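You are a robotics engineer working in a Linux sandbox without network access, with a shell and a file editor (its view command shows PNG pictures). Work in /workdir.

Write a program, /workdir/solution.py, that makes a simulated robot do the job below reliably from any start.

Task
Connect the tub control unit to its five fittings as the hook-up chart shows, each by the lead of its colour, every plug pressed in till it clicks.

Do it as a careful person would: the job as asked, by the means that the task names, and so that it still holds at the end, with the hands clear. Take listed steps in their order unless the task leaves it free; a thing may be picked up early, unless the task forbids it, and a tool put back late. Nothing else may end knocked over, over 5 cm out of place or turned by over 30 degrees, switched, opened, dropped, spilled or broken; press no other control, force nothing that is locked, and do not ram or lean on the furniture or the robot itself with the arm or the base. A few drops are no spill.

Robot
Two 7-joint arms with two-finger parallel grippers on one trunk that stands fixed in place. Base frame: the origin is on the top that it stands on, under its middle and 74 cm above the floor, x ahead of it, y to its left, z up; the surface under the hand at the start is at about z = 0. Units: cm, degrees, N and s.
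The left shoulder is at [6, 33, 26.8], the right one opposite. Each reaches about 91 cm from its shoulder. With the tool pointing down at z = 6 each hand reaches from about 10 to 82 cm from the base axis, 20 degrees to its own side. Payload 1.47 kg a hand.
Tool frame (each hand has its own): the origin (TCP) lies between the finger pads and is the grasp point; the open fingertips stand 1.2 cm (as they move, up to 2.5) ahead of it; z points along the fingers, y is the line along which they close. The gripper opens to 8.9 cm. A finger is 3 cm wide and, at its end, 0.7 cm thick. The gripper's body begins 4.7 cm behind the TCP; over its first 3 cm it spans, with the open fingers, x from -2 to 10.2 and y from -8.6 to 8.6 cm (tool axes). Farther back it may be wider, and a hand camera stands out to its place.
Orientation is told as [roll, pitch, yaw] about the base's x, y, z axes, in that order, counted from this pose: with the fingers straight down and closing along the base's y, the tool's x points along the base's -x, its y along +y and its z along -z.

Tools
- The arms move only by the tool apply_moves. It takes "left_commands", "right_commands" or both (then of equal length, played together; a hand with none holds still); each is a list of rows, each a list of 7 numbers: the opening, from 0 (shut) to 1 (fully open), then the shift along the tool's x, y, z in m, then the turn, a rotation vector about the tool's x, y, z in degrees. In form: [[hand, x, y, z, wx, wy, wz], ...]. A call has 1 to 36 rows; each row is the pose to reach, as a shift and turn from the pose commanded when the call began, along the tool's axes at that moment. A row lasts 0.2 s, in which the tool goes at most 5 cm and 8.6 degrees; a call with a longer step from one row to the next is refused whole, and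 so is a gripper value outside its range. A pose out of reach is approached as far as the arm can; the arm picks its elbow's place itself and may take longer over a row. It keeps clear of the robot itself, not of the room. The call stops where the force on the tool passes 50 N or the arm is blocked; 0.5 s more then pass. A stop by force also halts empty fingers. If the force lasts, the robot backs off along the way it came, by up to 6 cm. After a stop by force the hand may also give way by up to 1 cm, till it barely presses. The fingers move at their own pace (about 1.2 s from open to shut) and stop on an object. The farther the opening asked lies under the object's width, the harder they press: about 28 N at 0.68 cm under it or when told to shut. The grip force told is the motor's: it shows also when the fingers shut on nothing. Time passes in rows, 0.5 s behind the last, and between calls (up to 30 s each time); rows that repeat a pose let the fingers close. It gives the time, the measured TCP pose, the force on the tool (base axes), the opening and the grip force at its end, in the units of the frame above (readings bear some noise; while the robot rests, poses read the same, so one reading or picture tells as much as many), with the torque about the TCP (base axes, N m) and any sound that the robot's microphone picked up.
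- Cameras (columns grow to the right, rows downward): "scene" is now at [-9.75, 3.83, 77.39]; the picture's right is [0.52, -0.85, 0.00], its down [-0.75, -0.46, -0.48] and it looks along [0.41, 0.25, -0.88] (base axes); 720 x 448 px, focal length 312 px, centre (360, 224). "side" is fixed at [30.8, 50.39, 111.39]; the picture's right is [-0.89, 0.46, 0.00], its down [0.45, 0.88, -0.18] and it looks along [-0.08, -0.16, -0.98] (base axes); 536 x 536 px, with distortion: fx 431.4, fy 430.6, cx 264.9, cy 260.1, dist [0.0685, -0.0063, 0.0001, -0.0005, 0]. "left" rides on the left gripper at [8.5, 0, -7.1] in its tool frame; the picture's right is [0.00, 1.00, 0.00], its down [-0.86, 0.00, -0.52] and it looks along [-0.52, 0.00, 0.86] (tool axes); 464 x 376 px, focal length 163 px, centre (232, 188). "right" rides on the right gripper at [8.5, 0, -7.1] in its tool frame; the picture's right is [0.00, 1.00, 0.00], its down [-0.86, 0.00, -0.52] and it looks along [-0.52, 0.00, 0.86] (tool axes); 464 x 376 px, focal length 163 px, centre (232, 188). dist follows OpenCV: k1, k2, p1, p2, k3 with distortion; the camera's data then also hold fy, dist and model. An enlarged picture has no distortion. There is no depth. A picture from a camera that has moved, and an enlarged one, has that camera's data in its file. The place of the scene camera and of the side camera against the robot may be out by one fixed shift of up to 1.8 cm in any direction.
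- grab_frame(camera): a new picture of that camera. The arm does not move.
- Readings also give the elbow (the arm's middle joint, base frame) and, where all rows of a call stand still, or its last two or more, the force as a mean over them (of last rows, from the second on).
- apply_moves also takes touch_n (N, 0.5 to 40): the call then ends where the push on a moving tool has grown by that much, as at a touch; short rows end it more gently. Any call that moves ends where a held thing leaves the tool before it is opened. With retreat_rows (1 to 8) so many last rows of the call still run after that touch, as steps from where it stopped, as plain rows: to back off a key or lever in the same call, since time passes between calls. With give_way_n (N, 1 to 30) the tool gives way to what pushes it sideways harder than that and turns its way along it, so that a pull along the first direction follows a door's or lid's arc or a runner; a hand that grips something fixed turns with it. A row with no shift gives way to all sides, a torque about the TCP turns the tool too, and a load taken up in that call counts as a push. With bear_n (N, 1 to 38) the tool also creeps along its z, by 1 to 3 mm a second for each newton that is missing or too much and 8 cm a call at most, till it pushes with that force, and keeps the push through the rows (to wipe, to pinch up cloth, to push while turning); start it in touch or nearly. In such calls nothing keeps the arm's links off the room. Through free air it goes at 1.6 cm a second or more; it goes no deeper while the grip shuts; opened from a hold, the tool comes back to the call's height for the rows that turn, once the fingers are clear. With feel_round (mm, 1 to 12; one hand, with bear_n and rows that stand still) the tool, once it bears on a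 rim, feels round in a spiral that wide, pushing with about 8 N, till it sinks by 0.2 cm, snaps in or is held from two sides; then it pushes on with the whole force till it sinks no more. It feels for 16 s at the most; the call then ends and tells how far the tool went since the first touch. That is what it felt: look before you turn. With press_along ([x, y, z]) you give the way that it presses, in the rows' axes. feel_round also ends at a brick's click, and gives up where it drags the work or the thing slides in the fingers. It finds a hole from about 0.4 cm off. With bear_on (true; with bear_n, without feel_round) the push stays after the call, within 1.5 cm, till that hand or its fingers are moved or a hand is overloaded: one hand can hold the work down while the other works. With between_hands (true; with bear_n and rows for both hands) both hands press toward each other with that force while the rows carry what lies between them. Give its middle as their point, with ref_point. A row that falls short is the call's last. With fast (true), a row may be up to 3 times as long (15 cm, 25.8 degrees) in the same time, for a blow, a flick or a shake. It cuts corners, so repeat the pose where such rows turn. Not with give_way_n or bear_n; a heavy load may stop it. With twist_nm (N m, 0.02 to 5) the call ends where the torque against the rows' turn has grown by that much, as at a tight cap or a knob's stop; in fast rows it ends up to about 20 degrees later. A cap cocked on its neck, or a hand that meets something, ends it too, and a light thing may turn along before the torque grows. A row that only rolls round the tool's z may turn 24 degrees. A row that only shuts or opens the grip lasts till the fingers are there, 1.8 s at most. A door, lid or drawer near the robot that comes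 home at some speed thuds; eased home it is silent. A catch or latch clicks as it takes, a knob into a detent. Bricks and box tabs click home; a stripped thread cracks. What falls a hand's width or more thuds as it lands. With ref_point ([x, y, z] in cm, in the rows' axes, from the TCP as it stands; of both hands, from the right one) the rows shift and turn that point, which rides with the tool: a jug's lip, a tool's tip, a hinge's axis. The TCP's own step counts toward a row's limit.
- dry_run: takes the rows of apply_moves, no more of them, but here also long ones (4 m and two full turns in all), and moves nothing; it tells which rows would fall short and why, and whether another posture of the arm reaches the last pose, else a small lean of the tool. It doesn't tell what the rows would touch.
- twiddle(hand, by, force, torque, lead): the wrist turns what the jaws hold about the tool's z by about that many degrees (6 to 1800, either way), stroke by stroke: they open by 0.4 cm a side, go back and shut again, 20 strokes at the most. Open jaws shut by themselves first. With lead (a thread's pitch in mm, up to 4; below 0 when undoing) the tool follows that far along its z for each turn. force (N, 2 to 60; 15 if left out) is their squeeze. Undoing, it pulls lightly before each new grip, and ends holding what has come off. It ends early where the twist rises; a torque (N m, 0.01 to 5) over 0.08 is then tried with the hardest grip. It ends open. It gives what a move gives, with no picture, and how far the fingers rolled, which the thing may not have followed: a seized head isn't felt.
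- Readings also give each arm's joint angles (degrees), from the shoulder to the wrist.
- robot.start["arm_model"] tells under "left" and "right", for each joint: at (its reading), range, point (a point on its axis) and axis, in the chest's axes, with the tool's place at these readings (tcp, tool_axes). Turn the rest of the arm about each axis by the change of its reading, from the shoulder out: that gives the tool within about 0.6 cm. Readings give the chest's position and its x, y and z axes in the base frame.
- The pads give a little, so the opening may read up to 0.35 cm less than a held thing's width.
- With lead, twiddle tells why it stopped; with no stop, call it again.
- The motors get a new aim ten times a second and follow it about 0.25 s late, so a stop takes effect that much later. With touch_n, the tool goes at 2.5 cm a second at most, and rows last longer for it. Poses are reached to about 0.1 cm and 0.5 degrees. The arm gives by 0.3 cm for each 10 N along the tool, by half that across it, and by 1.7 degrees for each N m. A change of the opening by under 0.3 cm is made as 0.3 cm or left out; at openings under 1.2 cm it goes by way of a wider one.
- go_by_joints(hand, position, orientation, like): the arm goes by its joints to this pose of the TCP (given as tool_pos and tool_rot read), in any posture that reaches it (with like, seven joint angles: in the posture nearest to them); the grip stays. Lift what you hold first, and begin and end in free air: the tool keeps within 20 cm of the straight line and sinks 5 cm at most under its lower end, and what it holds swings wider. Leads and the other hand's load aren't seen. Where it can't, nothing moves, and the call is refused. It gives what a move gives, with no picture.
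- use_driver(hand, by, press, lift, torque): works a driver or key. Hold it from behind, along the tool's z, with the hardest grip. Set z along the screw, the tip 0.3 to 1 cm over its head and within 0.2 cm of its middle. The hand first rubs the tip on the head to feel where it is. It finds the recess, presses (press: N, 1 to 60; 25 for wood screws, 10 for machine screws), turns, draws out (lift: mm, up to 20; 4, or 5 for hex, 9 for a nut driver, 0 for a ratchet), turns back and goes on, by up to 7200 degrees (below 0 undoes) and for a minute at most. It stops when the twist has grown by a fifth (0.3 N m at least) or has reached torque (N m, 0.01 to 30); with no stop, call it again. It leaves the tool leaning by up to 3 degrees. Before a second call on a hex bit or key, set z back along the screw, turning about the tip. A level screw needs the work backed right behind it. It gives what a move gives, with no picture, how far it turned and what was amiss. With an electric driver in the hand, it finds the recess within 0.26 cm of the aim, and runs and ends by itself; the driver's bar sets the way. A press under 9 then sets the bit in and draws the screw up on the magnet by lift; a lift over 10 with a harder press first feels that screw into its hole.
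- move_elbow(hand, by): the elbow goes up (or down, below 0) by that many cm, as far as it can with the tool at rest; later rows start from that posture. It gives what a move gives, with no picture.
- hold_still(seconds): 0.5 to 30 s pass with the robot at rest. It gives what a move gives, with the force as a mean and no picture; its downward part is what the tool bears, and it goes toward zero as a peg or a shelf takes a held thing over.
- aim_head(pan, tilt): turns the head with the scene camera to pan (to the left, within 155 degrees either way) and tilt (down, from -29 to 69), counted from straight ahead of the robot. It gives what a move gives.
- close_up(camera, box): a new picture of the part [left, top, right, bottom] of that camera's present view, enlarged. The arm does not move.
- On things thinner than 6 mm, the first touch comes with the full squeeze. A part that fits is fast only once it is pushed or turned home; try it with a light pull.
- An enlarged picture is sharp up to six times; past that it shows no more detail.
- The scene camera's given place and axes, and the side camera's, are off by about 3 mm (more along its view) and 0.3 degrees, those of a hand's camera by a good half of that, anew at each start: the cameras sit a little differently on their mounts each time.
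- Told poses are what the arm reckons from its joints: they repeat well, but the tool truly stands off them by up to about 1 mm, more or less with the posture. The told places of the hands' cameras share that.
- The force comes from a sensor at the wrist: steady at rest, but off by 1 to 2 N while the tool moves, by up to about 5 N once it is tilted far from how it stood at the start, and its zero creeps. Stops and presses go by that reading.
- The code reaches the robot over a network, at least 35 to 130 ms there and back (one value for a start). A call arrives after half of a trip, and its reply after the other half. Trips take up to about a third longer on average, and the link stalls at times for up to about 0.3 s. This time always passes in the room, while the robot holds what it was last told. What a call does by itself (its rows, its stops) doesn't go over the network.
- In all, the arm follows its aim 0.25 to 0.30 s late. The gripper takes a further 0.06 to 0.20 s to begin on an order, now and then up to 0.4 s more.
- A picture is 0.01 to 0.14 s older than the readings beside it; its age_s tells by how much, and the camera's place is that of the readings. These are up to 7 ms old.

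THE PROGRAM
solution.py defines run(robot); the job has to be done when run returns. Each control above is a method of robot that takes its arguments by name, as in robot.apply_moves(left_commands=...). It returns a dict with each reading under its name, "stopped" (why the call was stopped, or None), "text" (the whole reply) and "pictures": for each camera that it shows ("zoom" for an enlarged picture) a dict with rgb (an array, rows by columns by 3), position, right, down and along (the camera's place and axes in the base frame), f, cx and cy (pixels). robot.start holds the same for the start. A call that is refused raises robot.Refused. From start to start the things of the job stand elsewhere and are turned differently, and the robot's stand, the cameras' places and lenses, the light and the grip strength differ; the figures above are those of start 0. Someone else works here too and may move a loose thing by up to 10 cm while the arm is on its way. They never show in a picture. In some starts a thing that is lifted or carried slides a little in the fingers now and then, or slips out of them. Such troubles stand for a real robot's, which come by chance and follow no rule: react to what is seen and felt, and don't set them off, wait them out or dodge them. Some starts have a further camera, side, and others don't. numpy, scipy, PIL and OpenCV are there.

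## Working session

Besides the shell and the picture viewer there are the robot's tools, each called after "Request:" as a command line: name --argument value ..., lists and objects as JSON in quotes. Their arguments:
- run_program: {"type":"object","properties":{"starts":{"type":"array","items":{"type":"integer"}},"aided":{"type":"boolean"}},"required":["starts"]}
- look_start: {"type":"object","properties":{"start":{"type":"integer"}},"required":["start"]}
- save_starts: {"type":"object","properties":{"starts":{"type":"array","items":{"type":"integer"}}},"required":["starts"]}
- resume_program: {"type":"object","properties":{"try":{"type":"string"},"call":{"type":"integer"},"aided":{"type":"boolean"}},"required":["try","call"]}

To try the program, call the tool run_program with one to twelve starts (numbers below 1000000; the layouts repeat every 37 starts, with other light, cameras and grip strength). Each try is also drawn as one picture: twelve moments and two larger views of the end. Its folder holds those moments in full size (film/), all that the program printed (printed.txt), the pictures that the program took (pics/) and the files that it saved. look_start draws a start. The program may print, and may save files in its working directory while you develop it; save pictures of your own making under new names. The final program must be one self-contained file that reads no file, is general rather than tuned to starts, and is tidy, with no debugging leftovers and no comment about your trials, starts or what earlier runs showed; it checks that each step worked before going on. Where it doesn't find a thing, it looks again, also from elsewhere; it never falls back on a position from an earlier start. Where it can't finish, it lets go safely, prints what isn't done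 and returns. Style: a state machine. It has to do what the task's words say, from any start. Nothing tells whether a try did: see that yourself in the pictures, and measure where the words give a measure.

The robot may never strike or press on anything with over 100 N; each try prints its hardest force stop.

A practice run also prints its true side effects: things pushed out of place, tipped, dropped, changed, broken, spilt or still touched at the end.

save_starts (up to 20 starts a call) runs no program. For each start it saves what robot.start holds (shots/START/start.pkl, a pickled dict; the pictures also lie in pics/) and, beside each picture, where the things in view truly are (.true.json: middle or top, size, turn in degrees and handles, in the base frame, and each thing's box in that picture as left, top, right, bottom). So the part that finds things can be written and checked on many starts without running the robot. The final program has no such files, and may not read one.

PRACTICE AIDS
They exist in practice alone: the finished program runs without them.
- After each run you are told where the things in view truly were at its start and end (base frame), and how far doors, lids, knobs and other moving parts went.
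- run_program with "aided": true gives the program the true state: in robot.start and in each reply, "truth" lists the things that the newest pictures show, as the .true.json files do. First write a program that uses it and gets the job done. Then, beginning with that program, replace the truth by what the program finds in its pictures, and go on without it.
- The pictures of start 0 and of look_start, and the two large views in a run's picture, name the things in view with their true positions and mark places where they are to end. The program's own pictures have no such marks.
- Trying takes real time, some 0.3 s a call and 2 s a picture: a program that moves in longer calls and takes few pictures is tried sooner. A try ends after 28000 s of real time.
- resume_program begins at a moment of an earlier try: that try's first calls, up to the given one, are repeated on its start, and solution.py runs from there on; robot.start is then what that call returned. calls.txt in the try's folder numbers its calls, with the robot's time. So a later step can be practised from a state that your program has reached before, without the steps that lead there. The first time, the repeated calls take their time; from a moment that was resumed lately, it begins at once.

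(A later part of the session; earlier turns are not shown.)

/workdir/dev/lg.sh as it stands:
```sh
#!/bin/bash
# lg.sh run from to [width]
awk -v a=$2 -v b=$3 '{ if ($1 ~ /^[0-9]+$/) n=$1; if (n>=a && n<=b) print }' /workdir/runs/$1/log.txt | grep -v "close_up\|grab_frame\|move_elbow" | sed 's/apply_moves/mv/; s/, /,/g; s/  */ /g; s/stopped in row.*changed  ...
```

```bash
cd /workdir; python3 dev/press.py 030_start11 030_start18 | grep -E "start11.*gre|start18" | cut -c1-330; dev/lg.sh 030_start11 512 536 150 | grep -v "hold_still" | awk '/# fit/{k++; if(k%3!=1) next} {print}' | sed 's/q\[.*\]//' | cut -c1-170
```

```text
start11  por gre 1.9:0 1.7:5 1.4:5 1.1:9 0.9:17 0.7:15 0.5:15 0.3:15 0.1:15* 0.1:1
start11  por gre 1.9:-3 1.7:5 1.3:5 1.1:11 0.9:13 0.7:14 0.5:15 0.4:20 0.3:26 0.3:31 0.2:37 -0.0:34 -0.1:39 -0.5:32 -0.4:3/4 4.1:0 8.5:0
start11  por gre 2.4:1 2.1:1 1.8:5 1.4:4 1.1:10 0.9:14 0.7:14 0.5:14 0.4:16 0.3:21 0.3:28 0.3:32 0.1:40 -0.3:30 -0.3:37 -0.6:34 -0.5:1/5 4.2:0 8.6:0
start11  por gre 2.8:0 2.6:-0 2.3:1 1.9:2 1.6:5 1.3:5 1.1:11 0.8:14 0.6:14 0.4:14 0.3:19 0.3:24 0.2:33 0.2:39 -0.1:33 -0.2:40 -0.5:32 -0.5:4 4.1:0 8.6:0
start11  por gre 1.7:-3 1.6:5 1.3:5 1.1:10 0.8:14 0.6:13 0.4:14 0.3:17 0.3:25 0.2:28 -0.0:30 -0.1:32 -0.4:31 -0.4:37 -0.5:39 -0.5:1/4 4.2:-0 8.6:0
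start18  por red 0.9:1 0.4:8R 0.4:10 0.4:15 0.1:13* 0.1:-1
start18  fit red 0.8:1 0.3:8R 0.3:3 0.3:5 0.3:7 0.3:8 0.3:10 0.3:12 0.3:14 0.3:15 0.2:16 0.2:18 -0.2:16* -0.2:11/4 -0.2:7/7 -0.2:7/4 -0.2:5/5
start18  por blu 1.4:1 0.6:7R 0.6:9 0.5:13 0.5:17 0.1:12* 0.1:-2
start18  fit blu 1.3:1 0.6:8R 0.6:4 0.6:4 0.6:7 0.6:9 0.6:12 0.6:13 0.6:15 0.5:16 0.5:17 0.4:19 0.4:20 0.4:22 0.0:19* 0.0:13/4 0.0:9/6 0.0:8/4 0.0:5/7
start18  por ora 3.0:0 2.9:8R 2.9:15 2.9:0 4.2:0 3.8:0 3.5:0 2.9:1 2.2:8R 2.2:14 2.2:27/6 2.2:39/5 0.8:2 0.6:4 0.6:8 0.5:12 0.5:19/4 0.0:13 -0.2:13 -0.2:19/4 -0.5:18 -0.6:19 -0.6:2 4.1:0 8.7:0
start18  por ora 1.7:-3 1.6:5 1.2:5 1.0:11 0.9:17 0.6:15 0.4:15 0.2:14 -0.0:14* -0.0:-0
start18  fit ora 2.9:0 2.8:8R 2.8:11/4 2.8:16/6 2.8:6 2.8:3 4.0:-0 3.9:-0 3.6:-0 2.8:1 2.5:8R 2.5:15 2.4:4 3.9:-0 3.9:-0 3.6:0 2.4:1 2.4:10 2.4:15 1.7:8R 1.5:14 1.3:15 1.0:16/4 0.7:16/6 0.5:15/7 0.2:14/6 0.0:14/6 -0.3:13/5 -0.5:12/5 -0.5:19 -0.5:6 -0.5:4 4.0:-0 8.5:-0
start18  fit ora 2.9:1 2.4:8R 2.3:11 2.2:14 2.2:7 2.2:4 3.6:-0 3.6:0 3.3:0 2.2:1 2.2:9 2.0:12 0.9:8R 0.7:10 0.4:11 0.3:11 0.1:11 -0.1:11 -0.3:10 -0.4:11 -0.4:16 -0.4:20 -0.4:25/4 -0.4:30/5 -0.4:34/6 -0.4:38/5 -0.4:42/5 -0.4:13/7 -0.4:9/5 -0.4:7 -0.4:4 3.7:-0 8.6:0
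start18  por ora 2.9:0 2.8:7R 2.8:13 2.8:4 3.8:0 3.6:-1 3.4:-0 2.8:1 2.6:7R 2.6:13 2.6:2 3.9:-0 3.6:0 3.4:0 2.6:1 -0.2:5R 3.8:-0 3.8:-1 8.4:-0
start18  por gre 3.0:0 1.6:6R 1.5:7 1.2:11 1.1:20 0.6:17 0.4:16 0.2:15 0.0:16* 0.0:1
start18  fit gre 2.9:1 2.0:7R 2.0:6 1.9:11/4 1.9:16/5 1.9:22/7 1.9:27/6 1.8:31/7 0.8:17 0.5:18 0.3:17 0.1:17 -0.1:17* -0.1:10 -0.1:5/6 -0.1:3/5
start18  por yel 0.7:-1 0.7:4 0.5:9 0.4:12 0.3:17 0.1:17 -0.1:16* -0.1:2
start18  fit yel 0.7:0 0.6:7R 0.6:4 0.6:5 0.6:9 0.6:11 0.5:13 0.5:15 0.5:16 0.4:19 0.4:20 0.0:18* 0.0:11/5 0.0:6/6 0.0:5/5 0.0:4/5
514 mv t906.8 | l n9 p[18.41,30.0,18.16] F[-0.4,0.2,-0.6] w1.48  w1.48 q[26,-8
 # fit 112 check_hold green q0.93 mid [20.37 14.26 20.45] ax [-0.02 0.02 -1. ] wide -150 d [-0.35 0.02 0.07] [-0. -2. -0.] TRUE-mine [ 0.32 0.01 -0.05
 # fit 115 check_hold green q0.93 mid [17.65 30.26 15.46] ax [ 0.4 -0.02 -0.92] wide -100 d [-0.77 -0.03 0.06] [ 1. 11. -0.] TRUE-mine [0.2 0. 0.02] y
517 mv t910.0 | l n9 p[17.0,30.01,12.27] F[0.0,0.0,-0.1] w1.48  
518 mv t911.4 | l n4 p[17.73,29.98,12.75] F[0.2,0.1,-0.2] w1.48  
519 mv t913.0 | l n5 p[17.95,29.93,12.49] F[0.0,-0.0,-0.2] w1.48  
520 mv t914.6 | l n15 p[18.24,29.87,11.8] F[0.1,0.0,0.5] w1.48  TOUCH
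522 mv t932.7 | l n10 p[18.86,29.6,11.2] F[-4.4,0.4,6.0] w1.48 
524 mv t934.9 | l n3 p[18.76,29.65,10.9] F[-12.8,1.2,13.0] w1.48  
525 mv t936.1 | l n3 p[18.64,29.68,10.54] F[-16.3,2.7,15.5] w1.48  
526 mv t937.3 | l n3 p[18.59,29.73,10.07] F[-17.7,2.0,13.3] w1.48  
527 mv t938.8 | l n3 p[18.72,29.78,9.71] F[-14.4,0.5,10.9] w1.48  
528 mv t940.0 | l n3 p[18.75,29.76,9.38] F[-12.3,0.9,9.4] w1.48  
529 mv t941.1 | l n3 p[18.74,29.78,9.2] F[-10.2,2.1,9.2] w1.48  
530 mv t942.3 | l n3 p[18.79,29.8,8.94] F[-8.8,1.2,8.0] w1.48  
531 mv t943.5 | l n3 p[18.81,29.82,8.77] F[-8.5,0.6,7.9] w1.48  
532 mv t944.7 | l n3 p[18.83,29.88,8.5] F[-8.3,0.1,8.4] w1.48  
533 mv t945.9 | l n3 p[18.83,29.89,8.33] F[-6.9,2.0,8.9] w1.48  
534 mv t947.1 | l n3 p[18.85,29.84,8.45] F[0.2,0.7,1.2] w1.48  
535 mv t950.1 | l n12 p[16.89,29.82,12.61] F[0.0,0.1,-0.1] w1.48  
536 mv t951.7 | l n5 p[18.37,29.97,18.11] F[-0.1,0.3,-0.0] w1.48  
```

```bash
cd /workdir; ls; ls dev; wc -l dev/{core,plugs,chart,room,body,job}.py; cat solution.py; cat dev/core.py
```

```text
dev
old
pics
runs
shots
solution.py
start0
__pycache__
ba0.py
boards.py
body.py
cal.py
chart.py
col.py
core.py
dbg.py
ed.py
exp.py
faults.py
harness.py
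holds.py
ik.py
job.py
lay.py
layouts.pkl
lg.sh
lib.py
m.png
m1.png
m2.png
mkset.py
mock.py
mont.py
mp.py
plugs.py
press.py
rect.py
room.py
scan.py
set028.pkl
set029.pkl
sim2.py
simseq.py
t0.pkl
t1.py
t2.py
t3.py
t4.py
t5.py
t6.py
t7.py
vd.py
watch.sh
watch.txt
  250 dev/core.py
  154 dev/plugs.py
   84 dev/chart.py
   53 dev/room.py
  130 dev/body.py
  715 dev/job.py
 1386 total
import sys
sys.path.insert(0,'/workdir/dev')
from faults import *
def patch(J,P,D):
    n=start_number()
    if n==2: drop_over_board(J,'red',32)
    if n==3: drop_at_fitting(J,'red',False); drop_at_fitting(J,'green',True)
    if n==5: drop_at_port(J,'blue','left'); drop_at_port(J,'green','right')
    if n==6: drop_over_board(J,'yellow',36)
    if n==9: pull_port(J,'orange')
    if n==11: never(J,'green')
    if n==16: drop_at_station(J,'red'); drop_at_station(J,'blue'); drop_at_station(J,'orange')
    if n==18: off(J,{2:0.7,'DRAIN':-0.7,1:-0.7,'KEYPAD':0.7,5:0.7,'HEAT':-0.7,3:-0.7,'LEVEL':0.7})
    if n==35: drop_at_fitting(J,'blue',True); drop_at_fitting(J,'yellow',False)
def run(robot): go(robot,None,patch)
import cv2
import numpy as np
from numpy.lib.stride_tricks import sliding_window_view
from scipy.optimize import least_squares, linear_sum_assignment, minimize
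from scipy.spatial.transform import Rotation

# ---------------------------------------------------------------- the parts (cm, degrees)

SLOPE = 25.0            # of the board
PORT_HEIGHT = 5.4       # of the row of ports over the table
SLAB_DEPTH = 3.2        # of the board itself under the face of the sockets
# Sockets on the board's face: to the right of port 3, and up the slope from it.
SOCKETS = {1: (-8.8, 0), 2: (-4.4, 0), 3: (0, 0), 4: (4.4, 0), 5: (8.8, 0),
           'DRAIN': (-16.7, 10.8), 'KEYPAD': (-7.8, 10.8), 'LIGHT': (1.2, 10.8),
           'LEVEL': (9.0, 10.8), 'HEAT': (16.7, 10.8)}
PIN = {'blue': 1.3, 'red': 1.0, 'yellow': 1.0, 'green': 3.0, 'orange': 3.0}
BODY, BOOT, RADIUS = 3.0, 1.2, 0.75
FLAT = 'blue'           # its plugs are oblong and go in with their wide way up the slope

UP = np.array([0.0, 0.0, 1.0])
TOOL_DOWN = np.diag([-1.0, 1.0, -1.0])
LENS = np.array([8.5, 0.0, -7.1])
FULL_OPENING = 8.88
SWING_FILTER = np.convolve(np.ones(5), np.ones(5)) / 25
HANDS = ('left', 'right')
OTHER = {'left': 'right', 'right': 'left'}
SHOULDER = {'left': np.array([6.0, 33.0, 26.8]), 'right': np.array([6.0, -33.0, 26.8])}


# ---------------------------------------------------------------- geometry

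def unit(v):
    v = np.asarray(v, float)
    return v / np.linalg.norm(v)


def across(v, axis):
    return unit(v - (np.asarray(v, float) @ axis) * axis)


def turn(axis, degrees):
    return Rotation.from_rotvec(unit(axis) * degrees, degrees=True).as_matrix()


def heading(degrees):
    return np.array([np.cos(np.radians(degrees)), np.sin(np.radians(degrees)), 0.0])


def bearing(v):
    return np.degrees(np.arctan2(v[1], v[0]))


def angle(a, b):
    return np.degrees(np.arccos(np.clip(unit(a) @ unit(b), -1, 1)))


def wrap(degrees, period=360.0):
    return (degrees + period / 2) % period - period / 2


def frame(z, x):
    z = unit(z)
    x = across(x, z)
    return np.stack([x, np.cross(z, x), z], 1)


class Pose:
    """A place p and axes R (as columns)."""

    def __init__(self, p, R):
        self.p, self.R = np.array(p, float), np.array(R, float)

    def __mul__(self, other):
        return Pose(self.at(other.p), self.R @ other.R)

    def at(self, local):
        return self.p + np.asarray(local, float) @ self.R.T

    def local(self, point):
        return (np.asarray(point, float) - self.p) @ self.R

    def inverse(self):
        return Pose(-self.R.T @ self.p, self.R.T)

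    def shifted(self, by):
        return Pose(self.p + by, self.R)

    def nudged(self, change):
        return self * Pose(change[:3], Rotation.from_rotvec(change[3:], degrees=True).as_matrix())

    x = property(lambda self: self.R[:, 0])
    y = property(lambda self: self.R[:, 1])
    z = property(lambda self: self.R[:, 2])


def apart(a, b):
    """A distance between poses in cm, with four degrees counting as one."""
    return np.linalg.norm(a.p - b.p) + np.degrees(Rotation.from_matrix(a.R.T @ b.R).magnitude()) / 4


def upright(place, camera_bearing, lean=0.0):
    """Tool pose with the camera on the given side and the fingers down, leaning toward that side."""
    side = heading(camera_bearing)
    return Pose(place, turn(np.cross(side, UP), lean) @ frame(-UP, side))


def figures_of(pose):
    """A tool pose as six figures: its place, the least turn from straight down, the camera's bearing."""
    axis = np.cross(-UP, pose.z)
    tilt = axis / max(np.linalg.norm(axis), 1e-9) * angle(-UP, pose.z)
    return np.array([*pose.p, *tilt[:2], bearing(Rotation.from_rotvec(-tilt, degrees=True).apply(pose.x))])


def pose_of(figures):
    tilt = Rotation.from_rotvec([*figures[3:5], 0], degrees=True).as_matrix()
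    return Pose(figures[:3], tilt @ upright(figures[:3], figures[5]).R)


def figures_toward(hand, start, goal):
    """The goal's figures, such that the camera doesn't turn past the shoulder, where the wrist ends."""
    end = figures_of(goal)
    out_start, out_end = (bearing(figures[:3] - SHOULDER[hand]) for figures in (start, end))
    roll = wrap(end[5] - start[5])
    if abs(roll) > 25:
        roll = wrap(end[5] - out_end) - wrap(start[5] - out_start) + wrap(out_end - out_start)
    end[5] = start[5] + roll
    return end


def viewpoint(lens, target, camera_side):
    """Tool pose that shows the target in the free part of the hand camera's picture."""
    R = frame(np.asarray(target, float) - lens, camera_side)
    return Pose(np.asarray(lens, float) - R @ LENS, R)


def board_pose(x, y, z, yaw):
    """Origin in port 3; x along the row of ports, y up the slope, z out of the face."""
    normal = UP * np.cos(np.radians(SLOPE)) - heading(yaw) * np.sin(np.radians(SLOPE))
    return Pose([x, y, z], frame(normal, heading(yaw - 90)))


def socket_points(board):
    return board.at([[*place, 0.0] for place in SOCKETS.values()])


class Picture:
    def __init__(self, data, mount=None):
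        self.rgb = data['rgb']
        self.f, self.centre = data['f'], np.array([data['cx'], data['cy']]) - 0.5
        self.told = Pose(data['position'], frame(data['along'], data['right']))
        self.pose = self.told if mount is None else self.told.nudged(mount)
        self.size = np.array(self.rgb.shape[1::-1])

    def project(self, points):
        q = self.pose.local(points)
        return self.centre + self.f * q[..., :2] / np.maximum(q[..., 2:], 0.1)

    def depth(self, point):
        return self.pose.local(point)[..., 2]

    def ray(self, pixel):
        return unit(self.pose.R @ np.append((np.asarray(pixel) - self.centre) / self.f, 1.0))

    def shows(self, points, margin=0):
        uv = self.project(points)
        return ((uv >= margin) & (uv <= self.size - 1 - margin)).all(-1)

    def sample(self, image, points):
        """Values of an image of this picture's size at a grid of points in space."""
        uv = self.project(points).astype(np.float32)
        return cv2.remap(image, uv[..., 0], uv[..., 1], cv2.INTER_LINEAR)

    def gray(self):
        return cv2.cvtColor(self.rgb, cv2.COLOR_RGB2GRAY).astype(np.float32)


def grid(pose, half_width, half_height, step):
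    """Points of a patch of a pose's x-y plane, laid out as a picture."""
    a = np.arange(-round(half_width / step), round(half_width / step) + 1) * step
    b = np.arange(-round(half_height / step), round(half_height / step) + 1) * step
    return pose.p + a[None, :, None] * pose.x + b[:, None, None] * pose.y


# ---------------------------------------------------------------- seeing the board

def search_board(picture):
    """The board's pose from the pattern of its ten sockets, or None."""
    gray = cv2.GaussianBlur(picture.gray(), (0, 0), 0.8)
    radius = 1.0 * picture.f / (picture.pose.p[2] - 7.0)
    ring = [cv2.warpAffine(gray, np.float32([[1, 0, dx], [0, 1, dy]]), gray.shape[::-1])
            for dx, dy, _ in radius * np.array([heading(a) for a in range(0, 360, 30)])]
    darkest = np.min(ring, 0)
    spots = cv2.dilate(np.clip((darkest - gray) / (darkest + 20), 0, 0.25), np.ones((3, 3), np.uint8))
    floor = grid(Pose([22, 30, 0], np.eye(3)), 14, 18, 0.2)
    best = (0.0, None)
    for yaw in np.arange(-35, 35.1, 1.0):
        score = sum(picture.sample(spots, floor + point)
                    for point in socket_points(board_pose(0, 0, PORT_HEIGHT, yaw)))
        if score.max() > best[0]:
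            x, y, _ = floor[score >= score.max()].mean(0)
            best = (score.max(), (x, y, PORT_HEIGHT, yaw))
    return best[1] if best[0] > 1.4 else None


def hole_pixel(picture, socket):
    """Pixel of the middle of the dark hole near a socket's expected pose, or None."""
    step = 0.04
    points = grid(socket, 1.8, 1.8, step)
    if not picture.shows(points[[0, 0, -1, -1], [0, -1, 0, -1]]).all():
        return None
    patch = cv2.GaussianBlur(picture.sample(picture.gray(), points), (0, 0), 1.0)
    middle = len(patch) // 2
    rows, columns = np.indices(patch.shape)
    rough = cv2.GaussianBlur(patch, (0, 0), 5.0) - cv2.GaussianBlur(patch, (0, 0), 16.0)
    rough[np.hypot(rows - middle, columns - middle) > 0.75 / step] = np.inf
    seed = np.unravel_index(rough.argmin(), rough.shape)
    off = np.hypot(rows - seed[0], columns - seed[1]) * step
    dark, light = np.median(patch[off < 0.15]), np.percentile(patch[(off > 0.6) & (off < 1.0)], 65)
    labels = cv2.connectedComponents((patch < (dark + light) / 2).astype(np.uint8))[1]
    hole = labels == labels[seed]
    if light - dark < 25 or not labels[seed] or not 0.2 < hole.sum() * step ** 2 < 1.8:
        return None
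    centre = points[hole].mean(0)
    if np.linalg.norm(points[hole] - centre, axis=1).max() > 1.05:
        return None
    return picture.project(centre)


def fit_board(guess, sightings):
    """Fits the board's pose and both hand cameras' mounting errors to the holes seen.

    A sighting is (hand, picture, index of the socket, pixel). Gives the board's figures,
    the mounts and the miss of each sighting in cm.
    """
    def misses(state):
        points = socket_points(board_pose(*state[:4]))
        mounts = dict(zip(HANDS, state[4:].reshape(2, 6)))
        out = []
        for hand, picture, index, pixel in sightings:
            q = picture.told.nudged(mounts[hand]).local(points[index])
            out.append(q[:2] - (pixel - picture.centre) / picture.f * q[2])
        return np.array(out)

    def residuals(state):
        miss = misses(state).ravel() / 0.04
        return np.concatenate([miss / (1 + (miss / 3) ** 2) ** 0.25, state[4:] / 0.25,
                               [(state[2] - PORT_HEIGHT) / 0.5]])

    state = least_squares(residuals, np.append(guess, np.zeros(12))).x
    return state[:4], dict(zip(HANDS, state[4:].reshape(2, 6))), np.linalg.norm(misses(state), axis=1)
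```

```bash
cd /workdir; sed -n 1,380p dev/job.py
```

```text
import time
from contextlib import suppress
from body import *
from room import *

# ---------------------------------------------------------------- the job

# Each hand watches its side of the table from its post, and keeps out of the other's way at its park.
POST = {'left': upright([32, 62, 36], 90), 'right': upright([32, 2, 36], 90)}
PARK = {'left': upright([0, 76, 36], 90), 'right': upright([38, -35, 36], -20)}
OVERVIEW = upright([26, 21, 36], 90, 15)
BOARD_LOOKOUTS = (upright([30, 18, 35], 180), upright([36, 22, 42], 180), upright([28, 10, 40], 90))
CHART_LOOKOUTS = [viewpoint(lens, target, [1, 0, 0]) for lens, target in (
    ([35, 33, 55], [60, 30, 23]), ([30, 24, 52], [60, 18, 20]), ([30, 42, 52], [60, 42, 20]))]
LEAD_LOOKOUTS = [('left', POST['left']), ('right', POST['right']),
                 ('left', upright([50, 52, 36], 90)), ('right', upright([48, 8, 35], 90)),
                 ('right', upright([22, 14, 36], 90)), ('right', upright([38, -22, 36], 90)),
                 ('left', upright([12, 66, 36], 90))]
LAST_LOOKOUTS = [('left', upright([28, 42, 38], 90)), ('right', OVERVIEW)]     # for a lead that has fallen on the board

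# Where a lead's free plug is let hang for each hand to take, where that hand waits, and the side that it comes from.
STATIONS = {'left': np.array([[38, -14, 16.5], [36, -16, 16.5], [35, -19, 16.5], [34, -22, 16.5]]),
            'right': np.array([[35, -7, 13.5], [33, -9, 12.5], [30, -11, 12]])}
WAITS = {'left': upright([30, 12, 38], 70), 'right': PARK['right']}
TAKES_FROM = {'left': 55, 'right': -45}
VIEWS_FROM = {'left': (95, 42), 'right': (-17, -73)}

# The side toward which the gripper leans at each socket, from the row's direction toward up the slope.
LEANS_TO = {1: 90, 2: 65, 3: 80, 4: 94, 5: 60, 'KEYPAD': 0, 'DRAIN': 30, 'LEVEL': 80, 'LIGHT': 75, 'HEAT': 35}
# In this order no plug stands where a hand needs room, and no cord sags over a port that a long pin has to reach.
ORDER = ('DRAIN', 'KEYPAD', 'HEAT', 'LEVEL', 'LIGHT')
SETBACKS_A_LEAD = 10
MOST_STEPS = 500


def working_hold(lean=40):
    """A plug's pose in the tool frame for plugging in: it leans toward the camera and stands out past the fingers."""
    axis = np.array([np.sin(np.radians(lean)), 0, np.cos(np.radians(lean))])
    point = np.array([0, 0, 0.9])
    front = point + (([1.5, 0, 2.5] - point) @ axis + 0.5) * axis
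    return Pose(front, frame(axis, np.cross([0, 1, 0], axis)))


WORKING_HOLD = working_hold()
QUARTER_TURN = Pose([0, 0, 0], turn(UP, 90))


def tool_for(front, axis, side, hold=WORKING_HOLD):
    """Tool pose that holds a plug there, with the gripper toward the given side of it."""
    return Pose(front, frame(axis, side)) * hold.inverse()


def level_tool(place, side):
    return tool_for(np.array(place, float), -UP, heading(side))


def way_out(tool, socket):
    """Two poses by which open fingers leave a plug that stands in its socket."""
    side = across(-tool.z, socket.z)
    return tool.shifted(1.0 * socket.z + 2 * side), tool.shifted(3.5 * socket.z + 4.5 * side)


class Hold:
    """How a plug sits in a hand: its pose in the tool frame, with y across the fingers."""

    def __init__(self, pose, narrow, meant_to_work=False):
        self.pose, self.narrow = pose, narrow
        self.tries_left = 2 if meant_to_work else 0

    def plug(self, tool):
        return tool * self.pose * QUARTER_TURN if self.narrow else tool * self.pose

    @property
    def working(self):
        """Whether the plug can be pressed in like this: gripped deep enough, with fingers and camera clear."""
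        aside, _, ahead = WORKING_HOLD.local(middle_of(self.pose)) + UP * BODY / 2
        lean = np.degrees(np.arctan2(self.pose.z[0], self.pose.z[2]))
        return self.tries_left > 0 and abs(aside) < 1.0 and -0.3 < ahead < 0.8 and 20 < lean < 47


def in_fingers(tool, plug):
    """A plug's pose in the tool frame, midway between the fingers."""
    inside = tool.inverse() * plug
    return Pose(inside.p * [1, 0, 1], frame(inside.z * [1, 0, 1], np.cross([0, 1, 0], inside.z)))


class Press:
    """A hand's push of a plug into a socket, by feel. It begins at rest, just over the socket."""

    def __init__(self, body, hand, hold, socket, pin):
        self.body, self.hand, self.hold, self.socket, self.pin = body, hand, hold, socket, pin
        self.mouth = 0.8 * pin - 0.15       # a plug that is lower than this has its pin in the hole
        self.at_rest, body.sounds = body.force(hand), []

    clicked = property(lambda self: bool(self.body.sounds))
    place = property(lambda self: self.socket.local(self.hold.plug(self.body.pose(self.hand)).p))
    push = property(lambda self: (self.body.force(self.hand) - self.at_rest) @ self.socket.R)
    entered = property(lambda self: self.clicked or self.place[2] <= self.mouth and np.hypot(*self.place[:2]) < 1.3)

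    def find_hole(self):
        """Sets the pin down, and feels round if it meets the rim. Tells whether it is in."""
        body, hand = self.body, self.hand
        body.attempt(hand, body.pose(hand).shifted((0.4 - self.place[2]) * self.socket.z), step=0.25, touch_n=4)
        body.rest(0.5)
        if self.place[2] < self.pin - 0.2:
            self.sink(self.mouth, 12)
        if not self.entered:
            body.nudge(hand, np.zeros(3), 10, bear_n=8, feel_round=6, press_along=self.hold.pose.z.tolist())
            body.rest(0.5)
            self.sink(self.mouth, 22 if self.pin < 2 else 12)
        return self.entered

    def sink(self, height, most):
        """Creeps on, giving way sideways, till the plug clicks or is that low or takes that many newtons."""
        for _ in range(40):
            if self.clicked or self.place[2] <= height or self.push[2] > most or self.body.state['stopped']:
                return
            stride = 0.35 if 1.0 < self.place[2] < self.pin - 0.35 else 0.2
            self.body.nudge(self.hand, self.socket.R @ [*np.clip(0.022 * self.push[:2], -0.15, 0.15), -stride])

    def ease(self):
        for _ in range(4):
            if self.push[2] > 5:
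                self.body.nudge(self.hand, self.socket.R @ (self.push * [0.015, 0.015, 0.025]))

    def leave(self):
        self.ease()
        self.body.attempt(self.hand, self.body.pose(self.hand).shifted((self.pin + 1.2 - self.place[2]) * self.socket.z),
                          step=0.5)


class Job:
    """A state machine: each state is a method that does one step and names the next state."""

    def __init__(self, robot):
        self.body = Body(robot)
        self.board = self.chart = None
        self.rows, self.todo = [], []       # the chart's rows (colour, port, fitting): all, and those still to do
        self.held = {}                      # hand: its hold on a plug of the present lead
        self.seated = {}                    # socket: the tool pose and the hold with which its plug clicked in
        self.tried_grips = []
        self.setbacks = self.twist = 0

    def run(self, state='survey'):
        for _ in range(MOST_STEPS):
            try:
                state = getattr(self, state)()
            except (Setback, self.body.robot.Refused) as trouble:
                print(f'Setback in "{state}": {trouble}')
                self.setbacks += 1
                state = 'give_up' if state == 'recover' and self.setbacks > SETBACKS_A_LEAD else 'recover'
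            if state == 'done':
                break
        self.report()

    def report(self):
        undone = [row for row in self.rows if not {*row[1:]} <= {*self.seated}]
        for colour, port, fitting in undone:
            print(f'Not done: the {colour} lead from port {port} to {fitting}.')
        if not undone:
            print('All five leads are plugged in.' if self.rows else 'Not done: the board or the chart was not made out.')

    colour = property(lambda self: self.todo[0][0])
    port = property(lambda self: self.todo[0][1])
    fitting = property(lambda self: self.todo[0][2])
    plugged = property(lambda self: [name for name in self.todo[0][1:] if name in self.seated])

    # ------------------------------------------------------------ states

    def survey(self):
        """Finds the board, and with its sockets the mounting errors of both hand cameras."""
        body, sightings = self.body, []
        body.move_both({'left': [POST['left']], 'right': [BOARD_LOOKOUTS[self.setbacks % 3]]})
        guess = search_board(body.look('right'))
        if guess is None:
            raise Setback('the board was not found')
        middle = board_pose(*guess).at([0, 5.4, 0])
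        views = {'right': (([0, 0, 0], None), ([2, -19, 32], [0, 1, 0]), ([0, -29, 20], [0, 1, 1])),
                 'left': (([4, 18, 32], [0, 1, 0]), ([12, 8, 30], [1, 0, 0]), ([8, -12, 30], [1, -1, 0]))}
        for hand in ('right', 'left'):
            for offset, side in views[hand]:
                if side:
                    body.move(hand, viewpoint(middle + offset, middle, side), settle=3)
                board = board_pose(*guess)
                points = socket_points(board)
                for group in ([0, 1, 2, 5, 6], [3, 4, 7, 8, 9]):
                    picture = body.look_at(hand, points[group], 12)
                    pixels = [(index, hole_pixel(picture, Pose(points[index], board.R))) for index in group]
                    sightings += [(hand, picture, index, pixel) for index, pixel in pixels if pixel is not None]
                if len(sightings) >= 4:
                    guess, mounts, misses = fit_board(guess, sightings)
            if hand == 'right':
                body.move(hand, upright([32, -20, 36], 90))
        if len(sightings) < 24 or np.median(misses) > 0.06:
            raise Setback('the sockets were not seen well enough')
        self.board, body.mount, self.setbacks = board_pose(*guess), mounts, 0
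        return 'read_chart'

    def read_chart(self):
        """Finds the chart, and reads which lead goes from which port to which fitting."""
        self.body.move('left', CHART_LOOKOUTS[self.setbacks % 3], settle=3)
        chart = locate_chart(self.body.look('left'))
        if chart is None:
            raise Setback('the chart was not found')
        rows = read_rows(self.body.look_at('left', grid(chart, 20, 10, 10), 2), chart)
        if rows is None:
            raise Setback('the chart could not be read')
        self.chart, self.rows, self.setbacks = chart, rows, 0
        self.todo = sorted(rows, key=lambda row: ORDER.index(row[2]))
        return 'choose'

    def choose(self):
        """Names the next step from what the hands hold and what is plugged in."""
        self.held = {hand: hold for hand, hold in self.held.items() if self.body.holds_plug(hand)}
        if not self.todo:
            return 'finish'
        if len(self.plugged) == 2:
            return 'inspect'
        if self.plugged:
            return 'plug_fitting' if 'right' in self.held and self.held['right'].working else 'unplug'
        if len(self.held) < 2:
            return 'take' if self.held else 'pick'
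        return 'plug_port' if all(hold.working for hold in self.held.values()) else 'let_hang'

    def next_lead(self):
        self.todo.pop(0)
        self.tried_grips, self.setbacks, self.twist = [], 0, 0
        return 'choose'

    def pick(self):
        """Lifts the lead by one of its plugs, gripped from above."""
        body = self.body
        for hand in HANDS:
            self.go_to(hand, POST[hand])
        hand, plug, grip = self.find_grip()
        self.tried_grips.append(grip)
        body.grip[hand] = 3.5 / FULL_OPENING
        pictures = []
        aside = min((grip.y, -grip.y), key=lambda way: abs(grip.p[0] + 8 * way[0] - 30))
        for place in ([*(grip.p + 8 * aside)[:2], 25], [*grip.p[:2], max(grip.p[2] + 10, 15)]):
            body.move(hand, *([] if pictures else [Pose([*place[:2], 34], grip.R)]), Pose(place, grip.R), settle=3)
            pictures.append(body.look_at(hand, around(middle_of(plug), 3.0), 0))
        plug, quality = fit_plug(self.colour, pictures, plug, [0.6, 0.6, 0.6, 12, 12, 8])
        if quality < 0.7:
            raise Setback('the plug is not where it was')
        if middle_of(plug)[2] < RADIUS + 0.15:
            plug = plug_pose(middle_of(plug) * [1, 1, 0] + RADIUS * UP, plug.z * [1, 1, 0], plug.y * [1, 1, abs(plug.y[2]) > 0.7])
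        grip = min((option for _, option in self.grips(hand, plug)), key=lambda option: apart(option, grip), default=None)
        if grip is None:
            raise Setback('there is no room round the plug')
        body.move(hand, grip.shifted(3 * UP), step=3.0)
        if not body.attempt(hand, grip, step=1.0, touch_n=6) and apart(body.pose(hand), grip) > 0.7:
            raise Setback('the fingers met something on the way down')
        body.set_opening(hand, 0)
        if not body.holds_plug(hand):
            raise Setback('the fingers did not close on the plug')
        self.held[hand] = Hold(in_fingers(body.pose(hand), plug), self.is_narrow(hand))
        out = (grip.p - SHOULDER[hand]) * [1, 1, 0]
        top = SHOULDER[hand] * [1, 1, 0] + unit(out) * np.clip(np.linalg.norm(out), 28, 46) + 45 * UP
        body.move(hand, Pose([*grip.p[:2], 28], grip.R), upright(top, figures_of(grip)[5]), step=2.5, smooth=True)
        return 'choose'

    def take(self):
        """Lets the free plug hang at the station and takes it with the other hand, ready for plugging in."""
        body, (holder,) = self.body, self.held
        taker = OTHER[holder]
        self.hang(holder)
        plug = self.see_hanging(taker)
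        wanted = working_hold(44 if taker == 'right' and self.fitting == 'KEYPAD' else 40)
        body.grip[taker] = 5 / FULL_OPENING
        *near, grip = self.way_to_take(taker, plug, wanted)
        body.move(taker, *near)
        body.move(taker, grip, step=1.5, settle=3)
        body.set_opening(taker, 0)
        hold = Hold(wanted, self.is_narrow(taker), True)
        if not body.holds_plug(taker):
            raise self.turned(25, 'the fingers did not close on the plug')
        if taker == 'right' and hold.narrow:
            raise self.turned(70, 'the plug was taken by its narrow way')
        if not self.check_hold(taker, hold):
            raise self.turned(25, 'the plug does not sit right in the fingers')
        self.held[taker], self.twist = hold, 0
        return 'choose'

    def let_hang(self):
        """The hand with the unfit hold lets its plug down and lets go, to take it anew."""
        body = self.body
        giver = next(hand for hand, hold in self.held.items() if not hold.working)
        holder = OTHER[giver]
        if body.pose('left').p[1] > 15:
            body.move_both(self.line_up(self.socket(self.port).p[1]), step=3.0)
            body.move_both(self.line_up(7), step=3.0)
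        aside = heading(100 if giver == 'left' else -100)
        cord = -(body.pose(giver) * self.held[giver].pose).z
        astray = wrap(bearing(-aside) - bearing(cord)) * (cord[2] < 0.8)
        lowered = Pose(self.station(giver) + 12 * aside + 11 * UP,
                       turn(UP, astray - np.clip(astray, -45, 45)) @ body.pose(giver).R)
        middle = (self.station('left') + self.station('right')) / 2 + 14 * UP
        body.move_both({giver: [Pose(middle + 10 * aside + 3 * UP, lowered.R), lowered],
                        holder: [Pose(middle - 10 * aside - 3 * UP, body.pose(holder).R), self.hanger(holder)]},
                       step=2.5, swing=6.0)
        body.set_opening(giver, 5)
        del self.held[giver]
        body.move(giver, lowered.shifted(8 * aside + 5 * UP))
        body.raise_elbow(giver)
        body.rest(10)
        return 'choose'

    def plug_port(self):
        """Both hands carry the lead to the board, and the left one plugs it into its port."""
        body = self.body
        if body.pose('left').p[1] < 15:
            for y in (7, self.socket(self.port).p[1]):
                body.move_both(self.line_up(y), step=3.0)
                for hand in HANDS:
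                    body.raise_elbow(hand)
        body.move_both({'left': [self.above('left', self.port)], 'right': [self.beside(self.port)]}, step=3.0)
        if not self.check_hold('right', self.held['right']):
            raise Setback('the plug has slid in the right hand')
        self.plug_in('left', self.port)
        body.move('left', upright([30, 58, 38], 60))
        self.go_to('left', PARK['left'])
        return 'choose'

    def plug_fitting(self):
        """The right hand plugs its end in, coming over the top of the other cords."""
        body, above = self.body, self.above('right', self.fitting)
        start = body.pose('right')
        if apart(start, above) > 10:
            body.move('right', *(Pose([*(start.p + share * (above.p - start.p))[:2], 23.5], pose.R)
                                 for share, pose in ((0.3, start), (0.8, above))), step=3.0)
        body.move('right', above, step=3.0)
        self.plug_in('right', self.fitting)
        body.move('right', upright([36, 8, 37], -10))
        return 'choose'

    def inspect(self):
        """Looks whether all plugs that have clicked still stand in their sockets. One that doesn't is to be done anew."""
        body = self.body
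        self.go_to('right', OVERVIEW)
        picture = body.look_at('right', socket_points(self.board), 20)
        for row in self.rows:
            for name in [name for name in row[1:] if name in self.seated]:
                socket = self.socket(name)
                if colour_share(picture, row[0], socket.at([[[0, 0, z] for z in np.arange(0.5, 4, 0.2)]])) > 0.25:
                    continue
                if hole_pixel(body.look_at('right', around(socket.p, 2.5)), socket) is not None:
                    del self.seated[name]
                    self.todo += [row] * (row not in self.todo)
        return 'next_lead' if len(self.plugged) == 2 else 'choose'

    def unplug(self):
        """Takes the lead's one seated plug out again, as its other end can only be taken well when it hangs."""
        body, (name,) = self.body, self.plugged
        socket, (grip, hold) = self.socket(name), self.seated[name]
        if 'right' in self.held:
            tool, beside = body.pose('right'), self.beside(self.port)
            body.move('right', *(Pose([*pose.p[:2], 24], pose.R) for pose in (tool, beside)), beside, step=3.0)
        else:
            self.go_to('right', PARK['right'])
        self.go_to('left', POST['left'])
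        near, clear = way_out(grip, socket)
        body.grip['left'] = 2.8 / FULL_OPENING
        body.move('left', upright([32, 50, 40], 30), *self.line_up(socket.p[1])['left'])
        body.raise_elbow('left')
        body.move('left', clear.shifted(6 * UP), clear, step=2.5)
        body.attempt('left', near, grip.shifted(0.1 * socket.z), step=1.0, touch_n=10)
        body.set_opening('left', 0)
        if apart(body.pose('left'), grip) > 1.0:
            raise Setback('the fingers did not get to the plug')
        if body.opening('left') < 1.0:
            del self.seated[name]
        if not body.holds_plug('left'):
            raise Setback('the fingers did not close on the plug')
        body.attempt('left', grip.shifted((PIN[self.colour] + 2.5) * socket.z), step=0.3)
        if not body.holds_plug('left'):
            raise Setback('the plug stayed in its socket')
        del self.seated[name]
        self.held['left'] = Hold(hold.pose, hold.narrow, True)
        body.move('left', self.above('left', name), step=2.0)
```

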